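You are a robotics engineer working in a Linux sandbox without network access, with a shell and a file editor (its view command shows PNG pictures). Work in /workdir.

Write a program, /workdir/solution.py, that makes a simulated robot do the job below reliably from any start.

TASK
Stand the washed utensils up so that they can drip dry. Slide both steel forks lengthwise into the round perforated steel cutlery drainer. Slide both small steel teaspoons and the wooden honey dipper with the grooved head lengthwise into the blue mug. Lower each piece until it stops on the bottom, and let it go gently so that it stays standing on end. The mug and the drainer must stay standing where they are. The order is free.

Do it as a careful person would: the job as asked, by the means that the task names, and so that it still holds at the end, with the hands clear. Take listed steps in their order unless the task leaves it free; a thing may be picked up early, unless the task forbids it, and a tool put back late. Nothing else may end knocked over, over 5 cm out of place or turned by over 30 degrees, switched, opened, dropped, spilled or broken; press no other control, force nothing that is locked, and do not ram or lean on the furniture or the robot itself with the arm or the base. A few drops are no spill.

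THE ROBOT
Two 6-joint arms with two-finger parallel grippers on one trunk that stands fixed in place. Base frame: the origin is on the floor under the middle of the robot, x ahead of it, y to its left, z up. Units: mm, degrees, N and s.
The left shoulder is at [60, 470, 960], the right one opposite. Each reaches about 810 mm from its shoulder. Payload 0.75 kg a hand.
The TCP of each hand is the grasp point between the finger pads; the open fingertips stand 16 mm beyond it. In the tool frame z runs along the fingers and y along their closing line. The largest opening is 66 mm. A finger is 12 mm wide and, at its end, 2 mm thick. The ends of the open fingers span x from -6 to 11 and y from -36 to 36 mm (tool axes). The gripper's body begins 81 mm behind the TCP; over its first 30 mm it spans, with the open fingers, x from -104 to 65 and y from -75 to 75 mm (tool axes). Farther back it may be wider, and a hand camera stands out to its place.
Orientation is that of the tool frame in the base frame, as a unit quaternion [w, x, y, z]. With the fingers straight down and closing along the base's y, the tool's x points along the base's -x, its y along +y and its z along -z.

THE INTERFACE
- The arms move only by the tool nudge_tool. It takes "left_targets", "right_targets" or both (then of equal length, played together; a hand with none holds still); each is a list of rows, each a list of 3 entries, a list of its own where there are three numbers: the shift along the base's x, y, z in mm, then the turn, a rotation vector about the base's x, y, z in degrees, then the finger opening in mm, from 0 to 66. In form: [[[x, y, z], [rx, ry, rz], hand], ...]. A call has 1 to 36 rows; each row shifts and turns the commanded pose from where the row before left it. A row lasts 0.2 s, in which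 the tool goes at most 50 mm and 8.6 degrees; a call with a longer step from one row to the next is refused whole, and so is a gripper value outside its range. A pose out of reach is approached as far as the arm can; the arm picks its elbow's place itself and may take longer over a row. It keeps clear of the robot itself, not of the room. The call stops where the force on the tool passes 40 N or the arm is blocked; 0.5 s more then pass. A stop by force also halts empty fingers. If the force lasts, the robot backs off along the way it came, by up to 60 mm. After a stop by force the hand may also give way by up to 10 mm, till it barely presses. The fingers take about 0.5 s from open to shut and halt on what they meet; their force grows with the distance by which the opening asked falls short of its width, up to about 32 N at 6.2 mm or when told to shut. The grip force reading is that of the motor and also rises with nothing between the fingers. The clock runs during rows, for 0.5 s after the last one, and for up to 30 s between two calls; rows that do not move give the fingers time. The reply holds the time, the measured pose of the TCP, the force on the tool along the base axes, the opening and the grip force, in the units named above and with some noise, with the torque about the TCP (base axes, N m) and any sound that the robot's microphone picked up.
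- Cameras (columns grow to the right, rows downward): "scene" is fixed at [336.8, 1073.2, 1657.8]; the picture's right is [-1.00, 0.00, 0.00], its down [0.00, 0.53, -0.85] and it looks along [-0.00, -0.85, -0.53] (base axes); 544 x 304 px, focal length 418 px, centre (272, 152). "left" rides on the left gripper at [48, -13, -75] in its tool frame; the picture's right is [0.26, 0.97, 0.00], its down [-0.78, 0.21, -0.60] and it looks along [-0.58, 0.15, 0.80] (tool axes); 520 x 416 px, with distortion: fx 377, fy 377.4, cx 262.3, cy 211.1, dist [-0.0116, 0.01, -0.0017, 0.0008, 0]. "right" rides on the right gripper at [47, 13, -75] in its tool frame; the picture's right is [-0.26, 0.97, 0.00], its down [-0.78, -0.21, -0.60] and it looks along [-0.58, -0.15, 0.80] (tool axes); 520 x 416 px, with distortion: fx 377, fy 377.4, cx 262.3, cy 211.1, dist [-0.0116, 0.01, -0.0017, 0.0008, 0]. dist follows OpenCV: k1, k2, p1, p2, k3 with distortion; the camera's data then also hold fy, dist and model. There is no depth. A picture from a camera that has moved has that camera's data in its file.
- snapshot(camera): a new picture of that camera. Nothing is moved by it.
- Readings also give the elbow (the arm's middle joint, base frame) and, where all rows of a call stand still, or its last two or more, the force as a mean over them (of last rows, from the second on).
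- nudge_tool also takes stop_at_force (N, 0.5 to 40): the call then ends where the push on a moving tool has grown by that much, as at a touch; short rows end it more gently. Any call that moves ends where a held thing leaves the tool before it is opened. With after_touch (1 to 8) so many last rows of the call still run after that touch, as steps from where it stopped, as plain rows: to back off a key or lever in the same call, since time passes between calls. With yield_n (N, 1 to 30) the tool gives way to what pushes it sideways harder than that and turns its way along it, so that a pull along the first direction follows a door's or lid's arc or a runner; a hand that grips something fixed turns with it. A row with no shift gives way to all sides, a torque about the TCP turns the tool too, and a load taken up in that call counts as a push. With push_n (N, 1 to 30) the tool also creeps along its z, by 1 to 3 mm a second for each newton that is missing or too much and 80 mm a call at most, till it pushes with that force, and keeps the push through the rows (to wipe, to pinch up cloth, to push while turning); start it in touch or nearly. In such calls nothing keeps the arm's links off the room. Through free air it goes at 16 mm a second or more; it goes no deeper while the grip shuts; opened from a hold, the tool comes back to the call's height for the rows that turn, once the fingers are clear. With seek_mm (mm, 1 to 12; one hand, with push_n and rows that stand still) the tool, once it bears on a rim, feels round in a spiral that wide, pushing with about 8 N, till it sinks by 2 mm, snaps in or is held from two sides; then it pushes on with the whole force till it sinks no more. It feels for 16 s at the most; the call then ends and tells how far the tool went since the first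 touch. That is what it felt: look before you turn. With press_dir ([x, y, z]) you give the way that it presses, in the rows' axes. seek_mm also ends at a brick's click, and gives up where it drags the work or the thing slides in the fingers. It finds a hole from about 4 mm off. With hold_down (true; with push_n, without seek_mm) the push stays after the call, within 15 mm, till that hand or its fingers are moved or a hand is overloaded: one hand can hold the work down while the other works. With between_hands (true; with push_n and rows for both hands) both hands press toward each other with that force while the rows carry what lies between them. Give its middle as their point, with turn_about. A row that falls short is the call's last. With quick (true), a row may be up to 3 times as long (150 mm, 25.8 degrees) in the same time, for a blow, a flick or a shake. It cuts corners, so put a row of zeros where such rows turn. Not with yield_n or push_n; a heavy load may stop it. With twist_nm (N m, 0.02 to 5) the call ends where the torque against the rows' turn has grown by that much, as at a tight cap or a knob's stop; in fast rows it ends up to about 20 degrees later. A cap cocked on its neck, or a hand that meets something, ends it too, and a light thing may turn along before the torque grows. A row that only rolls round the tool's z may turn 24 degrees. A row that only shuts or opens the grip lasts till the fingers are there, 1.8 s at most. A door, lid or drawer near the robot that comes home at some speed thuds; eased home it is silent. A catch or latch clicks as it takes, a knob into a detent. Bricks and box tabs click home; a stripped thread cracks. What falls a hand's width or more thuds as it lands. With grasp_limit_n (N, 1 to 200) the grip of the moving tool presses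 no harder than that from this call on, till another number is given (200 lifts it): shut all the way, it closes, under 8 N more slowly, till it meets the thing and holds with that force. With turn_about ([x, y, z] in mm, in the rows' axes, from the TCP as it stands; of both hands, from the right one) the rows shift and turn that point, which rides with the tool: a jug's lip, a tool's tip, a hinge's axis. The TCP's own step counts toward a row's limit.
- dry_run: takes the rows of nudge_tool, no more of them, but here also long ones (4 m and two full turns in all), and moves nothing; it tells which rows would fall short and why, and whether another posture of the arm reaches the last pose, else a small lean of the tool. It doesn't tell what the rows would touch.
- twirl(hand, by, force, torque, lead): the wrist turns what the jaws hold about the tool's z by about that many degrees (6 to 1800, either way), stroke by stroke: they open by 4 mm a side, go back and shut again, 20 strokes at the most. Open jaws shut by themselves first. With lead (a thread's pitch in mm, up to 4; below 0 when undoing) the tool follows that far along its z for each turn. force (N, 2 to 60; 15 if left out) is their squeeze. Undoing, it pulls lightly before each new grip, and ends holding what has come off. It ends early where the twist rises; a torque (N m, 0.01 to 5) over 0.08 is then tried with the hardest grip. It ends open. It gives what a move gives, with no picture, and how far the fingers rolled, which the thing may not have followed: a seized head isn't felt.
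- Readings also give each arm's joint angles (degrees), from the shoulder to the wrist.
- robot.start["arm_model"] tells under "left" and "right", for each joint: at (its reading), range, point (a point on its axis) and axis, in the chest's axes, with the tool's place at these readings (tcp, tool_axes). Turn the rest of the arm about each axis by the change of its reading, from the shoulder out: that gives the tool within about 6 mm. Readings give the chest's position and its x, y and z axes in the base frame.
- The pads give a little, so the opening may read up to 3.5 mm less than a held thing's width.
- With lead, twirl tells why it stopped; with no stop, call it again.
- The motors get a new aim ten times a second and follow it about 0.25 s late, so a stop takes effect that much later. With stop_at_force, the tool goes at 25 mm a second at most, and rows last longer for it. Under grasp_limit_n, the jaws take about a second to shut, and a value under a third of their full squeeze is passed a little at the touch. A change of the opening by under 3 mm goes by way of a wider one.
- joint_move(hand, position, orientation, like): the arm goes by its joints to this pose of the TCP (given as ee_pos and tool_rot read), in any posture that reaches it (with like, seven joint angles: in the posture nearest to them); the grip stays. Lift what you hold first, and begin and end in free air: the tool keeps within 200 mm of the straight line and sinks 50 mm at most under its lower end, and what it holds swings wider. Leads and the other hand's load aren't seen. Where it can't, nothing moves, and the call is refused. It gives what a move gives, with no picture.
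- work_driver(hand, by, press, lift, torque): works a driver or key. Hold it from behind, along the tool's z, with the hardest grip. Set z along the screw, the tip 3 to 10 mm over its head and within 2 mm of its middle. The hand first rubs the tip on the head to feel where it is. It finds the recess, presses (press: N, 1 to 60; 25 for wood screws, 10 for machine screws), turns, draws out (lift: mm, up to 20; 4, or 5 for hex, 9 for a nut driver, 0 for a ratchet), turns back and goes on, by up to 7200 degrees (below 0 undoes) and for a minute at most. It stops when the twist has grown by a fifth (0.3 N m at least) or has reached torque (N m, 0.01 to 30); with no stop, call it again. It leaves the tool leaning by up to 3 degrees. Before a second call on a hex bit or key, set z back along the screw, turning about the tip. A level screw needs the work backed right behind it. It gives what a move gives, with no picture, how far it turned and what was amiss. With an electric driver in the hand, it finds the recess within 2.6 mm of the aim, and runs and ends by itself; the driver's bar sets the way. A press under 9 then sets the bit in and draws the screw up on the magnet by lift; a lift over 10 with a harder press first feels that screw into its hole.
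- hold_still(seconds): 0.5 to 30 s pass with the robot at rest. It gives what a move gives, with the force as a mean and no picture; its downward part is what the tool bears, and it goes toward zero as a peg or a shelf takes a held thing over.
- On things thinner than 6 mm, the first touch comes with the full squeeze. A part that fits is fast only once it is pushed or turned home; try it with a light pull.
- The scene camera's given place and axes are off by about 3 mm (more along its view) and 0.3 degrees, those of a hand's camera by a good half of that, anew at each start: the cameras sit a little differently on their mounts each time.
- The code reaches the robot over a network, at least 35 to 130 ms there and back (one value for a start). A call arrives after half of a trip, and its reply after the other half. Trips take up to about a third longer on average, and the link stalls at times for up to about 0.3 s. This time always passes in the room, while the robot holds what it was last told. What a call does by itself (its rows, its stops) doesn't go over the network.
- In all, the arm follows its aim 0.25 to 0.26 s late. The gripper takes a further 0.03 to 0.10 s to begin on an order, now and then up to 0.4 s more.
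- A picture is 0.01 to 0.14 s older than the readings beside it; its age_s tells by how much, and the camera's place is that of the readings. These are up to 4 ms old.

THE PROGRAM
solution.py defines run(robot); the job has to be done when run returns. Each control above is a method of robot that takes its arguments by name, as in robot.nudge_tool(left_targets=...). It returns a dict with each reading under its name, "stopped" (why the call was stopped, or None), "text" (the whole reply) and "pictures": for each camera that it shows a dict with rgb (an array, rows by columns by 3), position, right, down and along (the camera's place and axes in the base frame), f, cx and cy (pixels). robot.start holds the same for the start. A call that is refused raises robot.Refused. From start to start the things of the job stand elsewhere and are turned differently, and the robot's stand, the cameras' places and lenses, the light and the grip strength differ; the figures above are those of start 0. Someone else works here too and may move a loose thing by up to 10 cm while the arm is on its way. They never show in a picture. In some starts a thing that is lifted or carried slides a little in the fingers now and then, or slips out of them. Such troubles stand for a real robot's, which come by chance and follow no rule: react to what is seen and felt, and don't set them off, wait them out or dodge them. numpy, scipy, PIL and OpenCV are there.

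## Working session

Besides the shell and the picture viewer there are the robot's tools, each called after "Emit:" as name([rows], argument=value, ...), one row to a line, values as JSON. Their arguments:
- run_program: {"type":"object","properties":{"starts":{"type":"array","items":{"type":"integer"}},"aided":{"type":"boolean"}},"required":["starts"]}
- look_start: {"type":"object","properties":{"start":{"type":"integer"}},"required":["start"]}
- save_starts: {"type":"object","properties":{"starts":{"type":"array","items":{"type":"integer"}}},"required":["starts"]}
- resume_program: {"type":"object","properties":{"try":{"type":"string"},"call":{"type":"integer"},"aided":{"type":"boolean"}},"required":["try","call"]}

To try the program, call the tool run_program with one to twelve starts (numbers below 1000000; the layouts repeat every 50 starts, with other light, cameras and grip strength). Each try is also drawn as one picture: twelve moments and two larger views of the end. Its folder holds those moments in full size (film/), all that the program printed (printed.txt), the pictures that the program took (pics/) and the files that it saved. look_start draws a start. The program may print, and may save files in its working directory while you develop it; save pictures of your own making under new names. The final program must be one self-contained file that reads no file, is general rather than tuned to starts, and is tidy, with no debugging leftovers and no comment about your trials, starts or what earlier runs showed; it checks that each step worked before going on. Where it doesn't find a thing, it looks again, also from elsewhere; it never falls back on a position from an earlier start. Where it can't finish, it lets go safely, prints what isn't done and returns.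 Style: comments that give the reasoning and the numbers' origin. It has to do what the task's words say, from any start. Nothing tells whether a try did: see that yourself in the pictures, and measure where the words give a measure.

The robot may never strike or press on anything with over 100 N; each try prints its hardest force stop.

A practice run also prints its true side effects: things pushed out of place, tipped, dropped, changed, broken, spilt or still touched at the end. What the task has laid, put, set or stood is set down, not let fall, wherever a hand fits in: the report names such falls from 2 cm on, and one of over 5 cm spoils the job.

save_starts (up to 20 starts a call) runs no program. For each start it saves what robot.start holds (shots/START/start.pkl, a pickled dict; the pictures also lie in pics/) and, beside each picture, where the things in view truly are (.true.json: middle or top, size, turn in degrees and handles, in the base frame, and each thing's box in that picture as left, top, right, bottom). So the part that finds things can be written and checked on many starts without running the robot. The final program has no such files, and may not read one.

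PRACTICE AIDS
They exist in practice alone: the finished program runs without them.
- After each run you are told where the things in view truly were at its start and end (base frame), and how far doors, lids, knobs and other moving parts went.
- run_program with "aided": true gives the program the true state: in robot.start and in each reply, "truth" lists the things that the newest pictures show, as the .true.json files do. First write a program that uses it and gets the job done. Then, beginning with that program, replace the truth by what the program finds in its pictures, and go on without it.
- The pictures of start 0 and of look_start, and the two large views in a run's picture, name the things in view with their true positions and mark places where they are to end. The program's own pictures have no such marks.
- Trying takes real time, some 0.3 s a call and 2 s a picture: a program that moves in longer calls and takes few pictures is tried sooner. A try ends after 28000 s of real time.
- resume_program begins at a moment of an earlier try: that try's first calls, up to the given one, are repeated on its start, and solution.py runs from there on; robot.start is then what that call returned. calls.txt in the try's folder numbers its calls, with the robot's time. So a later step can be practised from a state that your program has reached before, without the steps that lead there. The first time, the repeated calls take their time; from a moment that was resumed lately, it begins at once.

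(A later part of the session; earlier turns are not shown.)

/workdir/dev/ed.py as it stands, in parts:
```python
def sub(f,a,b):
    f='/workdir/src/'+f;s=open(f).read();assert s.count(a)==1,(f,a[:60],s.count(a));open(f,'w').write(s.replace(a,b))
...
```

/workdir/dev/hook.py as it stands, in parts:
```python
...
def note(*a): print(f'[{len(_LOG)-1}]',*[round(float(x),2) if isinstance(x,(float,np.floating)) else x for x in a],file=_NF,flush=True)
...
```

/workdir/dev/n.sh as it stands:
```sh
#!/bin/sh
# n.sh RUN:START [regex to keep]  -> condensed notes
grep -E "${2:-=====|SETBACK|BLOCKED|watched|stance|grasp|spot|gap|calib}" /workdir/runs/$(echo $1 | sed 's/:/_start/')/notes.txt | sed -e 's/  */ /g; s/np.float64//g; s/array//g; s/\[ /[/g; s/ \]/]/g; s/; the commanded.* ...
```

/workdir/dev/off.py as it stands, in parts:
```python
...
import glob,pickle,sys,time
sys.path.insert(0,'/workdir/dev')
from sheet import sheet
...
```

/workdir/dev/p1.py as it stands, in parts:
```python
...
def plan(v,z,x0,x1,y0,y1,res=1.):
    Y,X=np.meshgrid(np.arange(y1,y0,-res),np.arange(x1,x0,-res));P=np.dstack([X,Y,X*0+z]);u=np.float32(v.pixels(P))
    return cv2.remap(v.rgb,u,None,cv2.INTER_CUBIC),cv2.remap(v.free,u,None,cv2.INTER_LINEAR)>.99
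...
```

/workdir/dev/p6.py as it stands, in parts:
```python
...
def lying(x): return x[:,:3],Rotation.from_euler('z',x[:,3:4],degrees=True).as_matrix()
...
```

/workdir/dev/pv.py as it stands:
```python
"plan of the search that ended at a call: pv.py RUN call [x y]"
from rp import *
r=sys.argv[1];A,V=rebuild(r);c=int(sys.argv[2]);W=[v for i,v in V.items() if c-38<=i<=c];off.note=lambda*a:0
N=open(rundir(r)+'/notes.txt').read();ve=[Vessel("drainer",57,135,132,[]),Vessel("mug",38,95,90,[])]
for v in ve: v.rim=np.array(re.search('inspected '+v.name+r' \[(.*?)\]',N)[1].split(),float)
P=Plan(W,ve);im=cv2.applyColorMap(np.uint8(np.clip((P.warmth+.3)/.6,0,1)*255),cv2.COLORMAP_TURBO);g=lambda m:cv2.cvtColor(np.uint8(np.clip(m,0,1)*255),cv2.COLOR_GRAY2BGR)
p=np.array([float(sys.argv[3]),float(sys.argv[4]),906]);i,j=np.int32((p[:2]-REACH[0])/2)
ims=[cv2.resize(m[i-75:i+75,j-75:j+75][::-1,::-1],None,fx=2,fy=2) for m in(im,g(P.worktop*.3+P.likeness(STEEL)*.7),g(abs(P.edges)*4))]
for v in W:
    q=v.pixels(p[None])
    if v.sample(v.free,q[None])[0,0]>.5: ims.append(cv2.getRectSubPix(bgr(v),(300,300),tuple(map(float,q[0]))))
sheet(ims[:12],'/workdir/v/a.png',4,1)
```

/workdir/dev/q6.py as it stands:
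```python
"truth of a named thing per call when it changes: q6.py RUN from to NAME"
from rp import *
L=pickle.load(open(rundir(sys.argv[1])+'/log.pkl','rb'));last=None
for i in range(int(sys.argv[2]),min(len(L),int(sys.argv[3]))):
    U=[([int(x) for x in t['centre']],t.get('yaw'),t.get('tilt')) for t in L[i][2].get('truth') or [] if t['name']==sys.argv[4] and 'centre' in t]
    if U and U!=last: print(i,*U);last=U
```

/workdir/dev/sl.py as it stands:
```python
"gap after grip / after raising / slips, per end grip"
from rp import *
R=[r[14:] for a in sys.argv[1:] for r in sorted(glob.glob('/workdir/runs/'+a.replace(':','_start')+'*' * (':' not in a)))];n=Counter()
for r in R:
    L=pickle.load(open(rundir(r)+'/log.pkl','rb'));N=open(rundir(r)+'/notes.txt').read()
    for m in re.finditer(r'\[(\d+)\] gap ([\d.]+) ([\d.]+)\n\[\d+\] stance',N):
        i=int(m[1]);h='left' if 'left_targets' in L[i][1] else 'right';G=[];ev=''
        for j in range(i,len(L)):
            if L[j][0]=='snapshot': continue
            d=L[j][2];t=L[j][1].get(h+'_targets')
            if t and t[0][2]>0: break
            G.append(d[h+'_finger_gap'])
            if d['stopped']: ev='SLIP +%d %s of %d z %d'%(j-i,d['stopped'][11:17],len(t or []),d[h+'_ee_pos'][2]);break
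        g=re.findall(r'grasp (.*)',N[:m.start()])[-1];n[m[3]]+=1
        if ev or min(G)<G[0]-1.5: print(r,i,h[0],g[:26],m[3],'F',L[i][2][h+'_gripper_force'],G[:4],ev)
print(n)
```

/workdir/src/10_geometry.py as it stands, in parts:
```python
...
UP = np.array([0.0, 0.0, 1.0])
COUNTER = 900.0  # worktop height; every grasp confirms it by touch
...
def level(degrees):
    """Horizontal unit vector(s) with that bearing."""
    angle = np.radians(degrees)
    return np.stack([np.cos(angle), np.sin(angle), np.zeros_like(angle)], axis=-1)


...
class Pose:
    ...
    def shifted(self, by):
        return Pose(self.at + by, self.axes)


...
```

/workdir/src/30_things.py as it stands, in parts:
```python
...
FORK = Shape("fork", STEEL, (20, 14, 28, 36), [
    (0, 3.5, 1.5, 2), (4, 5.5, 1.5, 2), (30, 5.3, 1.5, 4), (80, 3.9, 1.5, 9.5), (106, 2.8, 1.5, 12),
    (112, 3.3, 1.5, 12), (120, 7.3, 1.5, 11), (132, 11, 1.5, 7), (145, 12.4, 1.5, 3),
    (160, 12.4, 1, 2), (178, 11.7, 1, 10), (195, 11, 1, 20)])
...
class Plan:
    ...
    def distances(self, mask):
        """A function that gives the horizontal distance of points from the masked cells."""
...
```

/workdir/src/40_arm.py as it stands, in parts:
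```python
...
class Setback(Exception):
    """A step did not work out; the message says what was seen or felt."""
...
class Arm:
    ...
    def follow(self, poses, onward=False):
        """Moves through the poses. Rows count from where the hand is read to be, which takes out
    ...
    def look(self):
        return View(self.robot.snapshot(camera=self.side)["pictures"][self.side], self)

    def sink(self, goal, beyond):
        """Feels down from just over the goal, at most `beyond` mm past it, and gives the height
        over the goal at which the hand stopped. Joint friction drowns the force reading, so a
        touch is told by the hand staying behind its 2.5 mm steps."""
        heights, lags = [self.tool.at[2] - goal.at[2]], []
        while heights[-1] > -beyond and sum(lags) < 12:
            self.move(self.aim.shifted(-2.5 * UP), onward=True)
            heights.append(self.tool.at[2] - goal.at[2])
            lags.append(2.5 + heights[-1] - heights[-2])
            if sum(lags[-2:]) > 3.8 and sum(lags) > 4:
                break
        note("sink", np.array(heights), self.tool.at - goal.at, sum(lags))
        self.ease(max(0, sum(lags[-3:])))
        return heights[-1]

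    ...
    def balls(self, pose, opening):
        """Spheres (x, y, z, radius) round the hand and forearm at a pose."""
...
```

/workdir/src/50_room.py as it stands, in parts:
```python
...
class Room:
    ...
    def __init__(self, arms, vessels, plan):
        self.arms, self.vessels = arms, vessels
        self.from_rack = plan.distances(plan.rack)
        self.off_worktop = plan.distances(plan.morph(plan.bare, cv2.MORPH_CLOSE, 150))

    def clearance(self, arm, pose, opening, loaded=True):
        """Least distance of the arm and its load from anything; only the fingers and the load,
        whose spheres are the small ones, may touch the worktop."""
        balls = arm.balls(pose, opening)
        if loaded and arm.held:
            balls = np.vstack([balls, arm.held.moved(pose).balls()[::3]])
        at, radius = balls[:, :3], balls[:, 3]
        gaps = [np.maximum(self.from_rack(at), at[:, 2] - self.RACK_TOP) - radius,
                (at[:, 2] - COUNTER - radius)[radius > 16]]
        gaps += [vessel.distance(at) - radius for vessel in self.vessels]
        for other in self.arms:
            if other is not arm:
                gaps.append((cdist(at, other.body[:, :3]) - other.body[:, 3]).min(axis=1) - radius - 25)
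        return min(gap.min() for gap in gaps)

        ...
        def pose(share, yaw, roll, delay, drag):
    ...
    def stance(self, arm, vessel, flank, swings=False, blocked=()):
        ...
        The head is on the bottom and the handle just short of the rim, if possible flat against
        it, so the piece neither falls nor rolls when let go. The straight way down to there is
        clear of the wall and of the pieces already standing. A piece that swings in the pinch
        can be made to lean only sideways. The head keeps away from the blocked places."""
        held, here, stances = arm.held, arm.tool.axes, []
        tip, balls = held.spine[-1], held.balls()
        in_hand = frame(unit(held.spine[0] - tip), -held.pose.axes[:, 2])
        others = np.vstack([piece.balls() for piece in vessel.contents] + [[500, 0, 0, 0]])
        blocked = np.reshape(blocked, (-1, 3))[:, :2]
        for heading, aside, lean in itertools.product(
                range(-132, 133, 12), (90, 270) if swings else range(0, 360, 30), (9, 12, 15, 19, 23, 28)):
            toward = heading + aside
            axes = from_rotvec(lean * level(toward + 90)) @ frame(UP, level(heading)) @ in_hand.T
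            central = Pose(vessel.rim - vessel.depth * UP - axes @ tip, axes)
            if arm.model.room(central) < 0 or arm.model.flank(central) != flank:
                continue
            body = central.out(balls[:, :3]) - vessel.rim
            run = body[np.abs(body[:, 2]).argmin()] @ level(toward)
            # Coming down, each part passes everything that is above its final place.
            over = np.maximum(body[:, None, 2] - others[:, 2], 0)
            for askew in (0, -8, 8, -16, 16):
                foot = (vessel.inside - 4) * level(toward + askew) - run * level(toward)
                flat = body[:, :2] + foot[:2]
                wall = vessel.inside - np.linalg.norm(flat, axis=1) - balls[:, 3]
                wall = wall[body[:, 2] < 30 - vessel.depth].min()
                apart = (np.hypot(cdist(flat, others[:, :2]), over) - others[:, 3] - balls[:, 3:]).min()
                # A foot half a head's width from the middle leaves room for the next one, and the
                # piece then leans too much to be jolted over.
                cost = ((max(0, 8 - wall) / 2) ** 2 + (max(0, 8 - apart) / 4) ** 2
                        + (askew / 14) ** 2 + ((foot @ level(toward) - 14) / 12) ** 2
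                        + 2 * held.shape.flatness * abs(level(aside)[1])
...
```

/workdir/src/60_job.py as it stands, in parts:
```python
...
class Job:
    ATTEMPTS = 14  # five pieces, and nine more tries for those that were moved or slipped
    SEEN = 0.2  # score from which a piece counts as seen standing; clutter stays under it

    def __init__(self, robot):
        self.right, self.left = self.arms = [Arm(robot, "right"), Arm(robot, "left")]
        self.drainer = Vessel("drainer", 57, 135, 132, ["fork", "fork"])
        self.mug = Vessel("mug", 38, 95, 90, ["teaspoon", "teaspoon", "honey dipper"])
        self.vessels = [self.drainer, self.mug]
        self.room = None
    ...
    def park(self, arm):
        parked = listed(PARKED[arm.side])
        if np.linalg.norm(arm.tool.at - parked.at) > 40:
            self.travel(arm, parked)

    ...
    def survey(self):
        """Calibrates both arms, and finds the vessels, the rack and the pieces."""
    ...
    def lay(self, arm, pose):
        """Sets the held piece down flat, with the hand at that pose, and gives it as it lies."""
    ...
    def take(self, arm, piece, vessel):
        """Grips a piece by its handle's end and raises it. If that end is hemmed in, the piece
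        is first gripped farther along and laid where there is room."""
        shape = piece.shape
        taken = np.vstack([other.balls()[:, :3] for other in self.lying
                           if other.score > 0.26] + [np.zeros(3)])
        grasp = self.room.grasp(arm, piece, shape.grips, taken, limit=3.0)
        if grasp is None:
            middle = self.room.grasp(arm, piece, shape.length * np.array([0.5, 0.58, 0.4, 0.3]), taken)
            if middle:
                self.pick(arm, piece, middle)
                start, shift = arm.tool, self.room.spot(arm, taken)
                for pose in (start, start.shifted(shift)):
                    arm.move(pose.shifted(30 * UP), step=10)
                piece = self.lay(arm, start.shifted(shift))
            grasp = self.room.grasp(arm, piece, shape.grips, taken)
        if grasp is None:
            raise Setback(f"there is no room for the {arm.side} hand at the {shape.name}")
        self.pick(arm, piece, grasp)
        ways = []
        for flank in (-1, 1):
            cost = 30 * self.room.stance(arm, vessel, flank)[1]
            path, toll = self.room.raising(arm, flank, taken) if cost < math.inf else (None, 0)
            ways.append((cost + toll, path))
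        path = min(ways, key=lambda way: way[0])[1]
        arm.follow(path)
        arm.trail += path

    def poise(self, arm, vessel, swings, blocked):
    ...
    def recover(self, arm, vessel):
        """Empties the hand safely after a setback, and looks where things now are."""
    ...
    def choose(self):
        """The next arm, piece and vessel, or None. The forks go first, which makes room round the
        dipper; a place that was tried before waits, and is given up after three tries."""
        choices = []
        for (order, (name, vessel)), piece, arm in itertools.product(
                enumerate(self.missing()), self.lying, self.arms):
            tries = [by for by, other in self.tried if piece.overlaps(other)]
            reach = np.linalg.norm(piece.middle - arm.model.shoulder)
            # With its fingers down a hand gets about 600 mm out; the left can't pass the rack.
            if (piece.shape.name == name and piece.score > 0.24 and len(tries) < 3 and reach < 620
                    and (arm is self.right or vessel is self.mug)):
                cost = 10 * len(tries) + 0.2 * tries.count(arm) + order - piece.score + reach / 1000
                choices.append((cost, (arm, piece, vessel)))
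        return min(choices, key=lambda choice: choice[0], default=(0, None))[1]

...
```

```bash
cd /workdir; cat > /tmp/e.py <<'E'
import sys;sys.path.insert(0,'/workdir/dev')
from ed import *
sub('40_arm.py','''            if sum(lags[-2:]) > 3.8 and sum(lags) > 4:
''','''            # A joint that reverses can stick for two steps, so an early touch has to last three.
            if sum(lags[-2:]) > 3.8 and (heights[-1] < 5 or sum(lags[-3:]) > 6.3):
''')
sub('50_room.py','''                foot = (vessel.inside - 4) * level(toward + askew) - run * level(toward)
''','''                foot = (vessel.inside - spare) * level(toward + askew) - run * level(toward)
''')
sub('50_room.py','''        blocked = np.reshape(blocked, (-1, 3))[:, :2]
''','''        blocked = np.reshape(blocked, (-1, 3))[:, :2]
        # A handle that bore on the rim would tip the light drainer, so 5 degrees are left to spare.
        spare = vessel.depth / 12
''')
sub('50_room.py','''                (at[:, 2] - COUNTER - radius)[radius > 16]]''','''                (at[:, 2] - COUNTER - cloth - radius)[radius > 16]]''')
sub('50_room.py','''        at, radius = balls[:, :3], balls[:, 3]
''','''        at, radius = balls[:, :3], balls[:, 3]
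        cloth = 20 * (at[:, 0] > self.rack_front + 20)  # a folded one lies beside the rack
''')
sub('50_room.py','''        self.from_rack = plan.distances(plan.rack)
''','''        self.from_rack, self.rack_front = plan.distances(plan.rack), plan.points[plan.rack, 0].min()
''')
sub('60_job.py','''        path = min(ways, key=lambda way: way[0])[1]
        arm.follow(path)
        arm.trail += path
''','''        path, gap = min(ways, key=lambda way: way[0])[1], arm.gap
        arm.follow(path)
        arm.trail += path
        if arm.gap < gap - 3:  # it would hang by the very edge of the pads
            raise Setback(f"the {shape.name} has rolled over in the fingers")
''')
sub('60_job.py','ATTEMPTS = 14  # five pieces, and nine more','ATTEMPTS = 16  # five pieces, and eleven more')
sub('60_job.py','given up after three tries','given up after four tries')
sub('60_job.py','len(tries) < 3','len(tries) < 4')
E
python3 /tmp/e.py
cat > dev/x3.py <<'E'

def run(robot):
    job = Job(robot); job.survey(); arm = job.right
    for k in range(8):
        forks = sorted([p for p in job.lying if p.shape is FORK and p.score > 0.3], key=lambda p: p.middle[0])
        piece = forks[k % len(forks)]; job.lying.remove(piece)
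        job.park(job.left)
        note("=====", piece.middle)
        try:
            job.take(arm, piece, job.drainer)
            arm.look()
            arm.follow([pose.shifted(10 * UP) for pose in reversed(arm.trail)])
            job.lying.append(job.lay(arm, arm.trail[0])); job.lying[-1].score = 0.4
        except Setback as e:
            note("SETBACK", e)
            job.recover(arm, job.drainer)
E
./build.sh dev/x3.py
```

```text
(no output)
```

Emit:
run_program(starts=[19,20,28], aided=true)

```text
start 19: the program ran to its end; ended at 452 s after 316 calls; force stops 0; side effects: none; picture: runs/021_start19/film.png
truly, at the start (base frame, mm): fork middle [338.0, -311.0, 911.0], turned -83.0 degrees; cutlery drainer top [610.0, -228.0, 903.0], turned -90.0 degrees; fork middle [405.0, -330.0, 911.0], turned -90.0 degrees; teaspoon middle [359.0, 39.0, 907.0], turned -155.0 degrees; small spoon middle [409.0, 184.0, 902.0], turned 0.0 degrees; honey dipper middle [469.0, -278.0, 909.0], turned 0.0 degrees; dish cloth middle [617.0, -364.0, 910.0], its own corners [[516.0, -320.0, 903.0], [524.0, -418.0, 912.0], [714.0, -380.0, 919.0], [712.0, -334.0, 903.0]], 39% lying open; cutlery drainer middle [610.0, -229.0, 967.0], turned -72.0 degrees; mug middle [364.0, -132.0, 947.0], turned -2.0 degrees; drinking glass middle [555.0, -103.0, 1034.0], turned -89.0 degrees; nylon fork middle [699.0, -214.0, 998.0], turned -21.0 degrees; drinking glass middle [623.0, -91.0, 1034.0], turned -69.0 degrees; sponge middle [755.0, -314.0, 962.0]; deep nylon spoon middle [737.0, -198.0, 1021.0], turned -61.0 degrees; black plate middle [519.0, -29.0, 1168.0], turned -80.0 degrees; utensil pot middle [709.0, -188.0, 963.0], turned -90.0 degrees
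truly, at the end (base frame, mm): fork middle [351.0, -337.0, 911.0], turned -81.0 degrees; cutlery drainer top [610.0, -228.0, 903.0], turned -90.0 degrees; fork middle [391.0, -187.0, 909.0], turned -98.0 degrees; teaspoon middle [359.0, 39.0, 907.0], turned -155.0 degrees; small spoon middle [409.0, 184.0, 902.0], turned 0.0 degrees; honey dipper middle [469.0, -278.0, 909.0], turned 0.0 degrees; black plate middle [519.0, -29.0, 1168.0], turned -80.0 degrees; mug middle [364.0, -132.0, 947.0], turned -2.0 degrees; drinking glass middle [555.0, -103.0, 1034.0], turned -89.0 degrees; deep bowl middle [620.0, -12.0, 1158.0], turned -77.0 degrees; flowered plate middle [667.0, -3.0, 1183.0], turned -77.0 degrees; drinking glass middle [623.0, -91.0, 1034.0], turned -69.0 degrees; bamboo dish rack middle [651.0, -6.0, 1021.0], turned -80.0 degrees; dish cloth middle [617.0, -364.0, 910.0], its own corners [[516.0, -320.0, 903.0], [524.0, -418.0, 912.0], [714.0, -380.0, 919.0], [712.0, -334.0, 903.0]], 39% lying open; cutlery drainer middle [610.0, -229.0, 967.0], turned -72.0 degrees

start 20: the program ran to its end; ended at 472 s after 305 calls; force stops 0; side effects: none; picture: runs/021_start20/film.png
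truly, at the start (base frame, mm): fork middle [352.0, -252.0, 911.0], turned 87.0 degrees; fork middle [420.0, -291.0, 911.0], turned 91.0 degrees; teaspoon middle [351.0, 132.0, 907.0], turned 179.0 degrees; small spoon middle [409.0, 234.0, 902.0], turned 0.0 degrees; honey dipper middle [469.0, -228.0, 909.0], turned 0.0 degrees; mug middle [352.0, -72.0, 947.0], turned 51.0 degrees; black plate middle [519.0, 21.0, 1168.0], turned -80.0 degrees; drinking glass middle [555.0, -53.0, 1034.0], turned -89.0 degrees; drinking glass middle [591.0, 113.0, 1034.0], turned -10.0 degrees; deep bowl middle [620.0, 38.0, 1158.0], turned -77.0 degrees; drinking glass middle [623.0, -41.0, 1034.0], turned -69.0 degrees; cutlery drainer middle [610.0, -179.0, 967.0], turned -72.0 degrees; bamboo dish rack middle [651.0, 44.0, 1021.0], turned -80.0 degrees; dish cloth middle [617.0, -314.0, 910.0], its own corners [[516.0, -270.0, 903.0], [524.0, -368.0, 912.0], [714.0, -330.0, 919.0], [712.0, -284.0, 903.0]], 39% lying open; flowered plate middle [667.0, 47.0, 1183.0], turned -77.0 degrees; nylon fork middle [699.0, -164.0, 998.0], turned -21.0 degrees
truly, at the end (base frame, mm): fork middle [340.0, -262.0, 911.0], turned 86.0 degrees; fork middle [444.0, -293.0, 911.0], turned 99.0 degrees; teaspoon middle [351.0, 132.0, 907.0], turned 179.0 degrees; mug top [341.0, -86.0, 907.0], turned 51.0 degrees; small spoon middle [409.0, 234.0, 902.0], turned 0.0 degrees; honey dipper middle [469.0, -228.0, 909.0], turned 2.0 degrees; dish cloth middle [617.0, -314.0, 910.0], its own corners [[516.0, -270.0, 903.0], [524.0, -368.0, 912.0], [714.0, -330.0, 919.0], [712.0, -284.0, 903.0]], 39% lying open; cutlery drainer middle [610.0, -179.0, 967.0], turned -72.0 degrees; mug middle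 [352.0, -72.0, 947.0], turned 51.0 degrees; nylon fork middle [699.0, -164.0, 998.0], turned -21.0 degrees; sponge middle [755.0, -264.0, 962.0]; white soup plate middle [566.0, -645.0, 845.0], turned -90.0 degrees; drinking glass middle [555.0, -53.0, 1034.0], turned -89.0 degrees; wire caddy middle [784.0, -250.0, 982.0], turned -90.0 degrees; steel basin middle [565.0, -642.0, 794.0], turned -90.0 degrees; washing-up liquid bottle middle [806.0, -270.0, 1015.0], turned -30.0 degrees

start 28: the program ran to its end; ended at 499 s after 359 calls; force stops 0; side effects: none; picture: runs/021_start28/film.png
truly, at the start (base frame, mm): fork middle [345.0, -280.0, 911.0], turned -90.0 degrees; fork middle [399.0, -234.0, 911.0], turned -94.0 degrees; teaspoon middle [333.0, 146.0, 907.0], turned -110.0 degrees; small spoon middle [409.0, 234.0, 902.0], turned 0.0 degrees; honey dipper middle [469.0, -228.0, 909.0], turned 0.0 degrees; mug middle [368.0, -56.0, 947.0], turned 164.0 degrees; black plate middle [519.0, 21.0, 1168.0], turned -80.0 degrees; drinking glass middle [555.0, -53.0, 1034.0], turned -89.0 degrees; drinking glass middle [591.0, 113.0, 1034.0], turned -10.0 degrees; cutlery drainer middle [610.0, -179.0, 967.0], turned -72.0 degrees; deep bowl middle [620.0, 38.0, 1158.0], turned -77.0 degrees; drinking glass middle [623.0, -41.0, 1034.0], turned -69.0 degrees; bamboo dish rack middle [651.0, 44.0, 1021.0], turned -80.0 degrees; dish cloth middle [617.0, -314.0, 910.0], its own corners [[516.0, -270.0, 903.0], [524.0, -367.0, 912.0], [714.0, -330.0, 919.0], [712.0, -284.0, 903.0]], 39% lying open; flowered plate middle [667.0, 47.0, 1183.0], turned -77.0 degrees; nylon fork middle [700.0, -164.0, 998.0], turned -21.0 degrees
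truly, at the end (base frame, mm): fork middle [343.0, -281.0, 911.0], turned -92.0 degrees; fork middle [403.0, -262.0, 911.0], turned -95.0 degrees; teaspoon middle [333.0, 146.0, 907.0], turned -110.0 degrees; mug top [385.0, -61.0, 907.0], turned 164.0 degrees; small spoon middle [409.0, 234.0, 902.0], turned 0.0 degrees; honey dipper middle [469.0, -228.0, 909.0], turned 0.0 degrees; mug middle [368.0, -56.0, 947.0], turned 164.0 degrees; cutlery drainer middle [610.0, -179.0, 967.0], turned -72.0 degrees; drinking glass middle [555.0, -53.0, 1034.0], turned -89.0 degrees; dish cloth middle [617.0, -314.0, 910.0], its own corners [[516.0, -270.0, 903.0], [524.0, -367.0, 912.0], [714.0, -330.0, 919.0], [712.0, -284.0, 903.0]], 39% lying open; drinking glass middle [623.0, -41.0, 1034.0], turned -69.0 degrees; nylon fork middle [700.0, -164.0, 998.0], turned -21.0 degrees; utensil pot middle [709.0, -138.0, 963.0], turned -90.0 degrees; black plate middle [519.0, 21.0, 1168.0], turned -80.0 degrees; drinking glass middle [692.0, -28.0, 1034.0], turned -51.0 degrees; bamboo dish rack middle [651.0, 44.0, 1021.0], turned -80.0 degrees
```

```bash
cd /workdir; wc -l src/*.py; ls runs | tail -20
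```

```text
   13 src/00_head.py
  133 src/10_geometry.py
  232 src/20_views.py
  443 src/30_things.py
  147 src/40_arm.py
  240 src/50_room.py
  403 src/60_job.py
 1611 total
018_start6
019_start17
019_start18
019_start19
019_start20
019_start21
019_start23
019_start24
019_start6
020_start20
020_start21
020_start23
020_start26
020_start27
020_start28
020_start29
020_start30
021_start19
021_start20
021_start28
```

```bash
cd /workdir/dev; for s in 19 20 28; do echo == $s; ./n.sh 021:$s SETBACK 200; done; python3 sl.py 021
```

```text
== 19
[161] SETBACK the fork is no longer where it was seen
[277] SETBACK the fork has slipped out of the fingers
== 20
[146] SETBACK the right arm was stopped: stopped in row 17 (right hand): the held thing left the tool
== 28
[174] SETBACK the right arm was stopped: stopped in row 10 (right hand): the held thing left the tool
021_start19 276 r fork 20 0 0 33.96 0.0 10.76 F 29.8 [10.6, 0.0] 
021_start20 145 r fork 20 0 0 87.41 0.0 10.76 F 25.1 [10.6, 0.0] SLIP +1 row 17 of 24 z 1052
021_start28 173 r fork 20 0 0 25.15 0.0 10.76 F 20.8 [10.6, 0.0] SLIP +1 row 10 of 15 z 1047
Counter({'10.76': 22, '10.63': 1})
```

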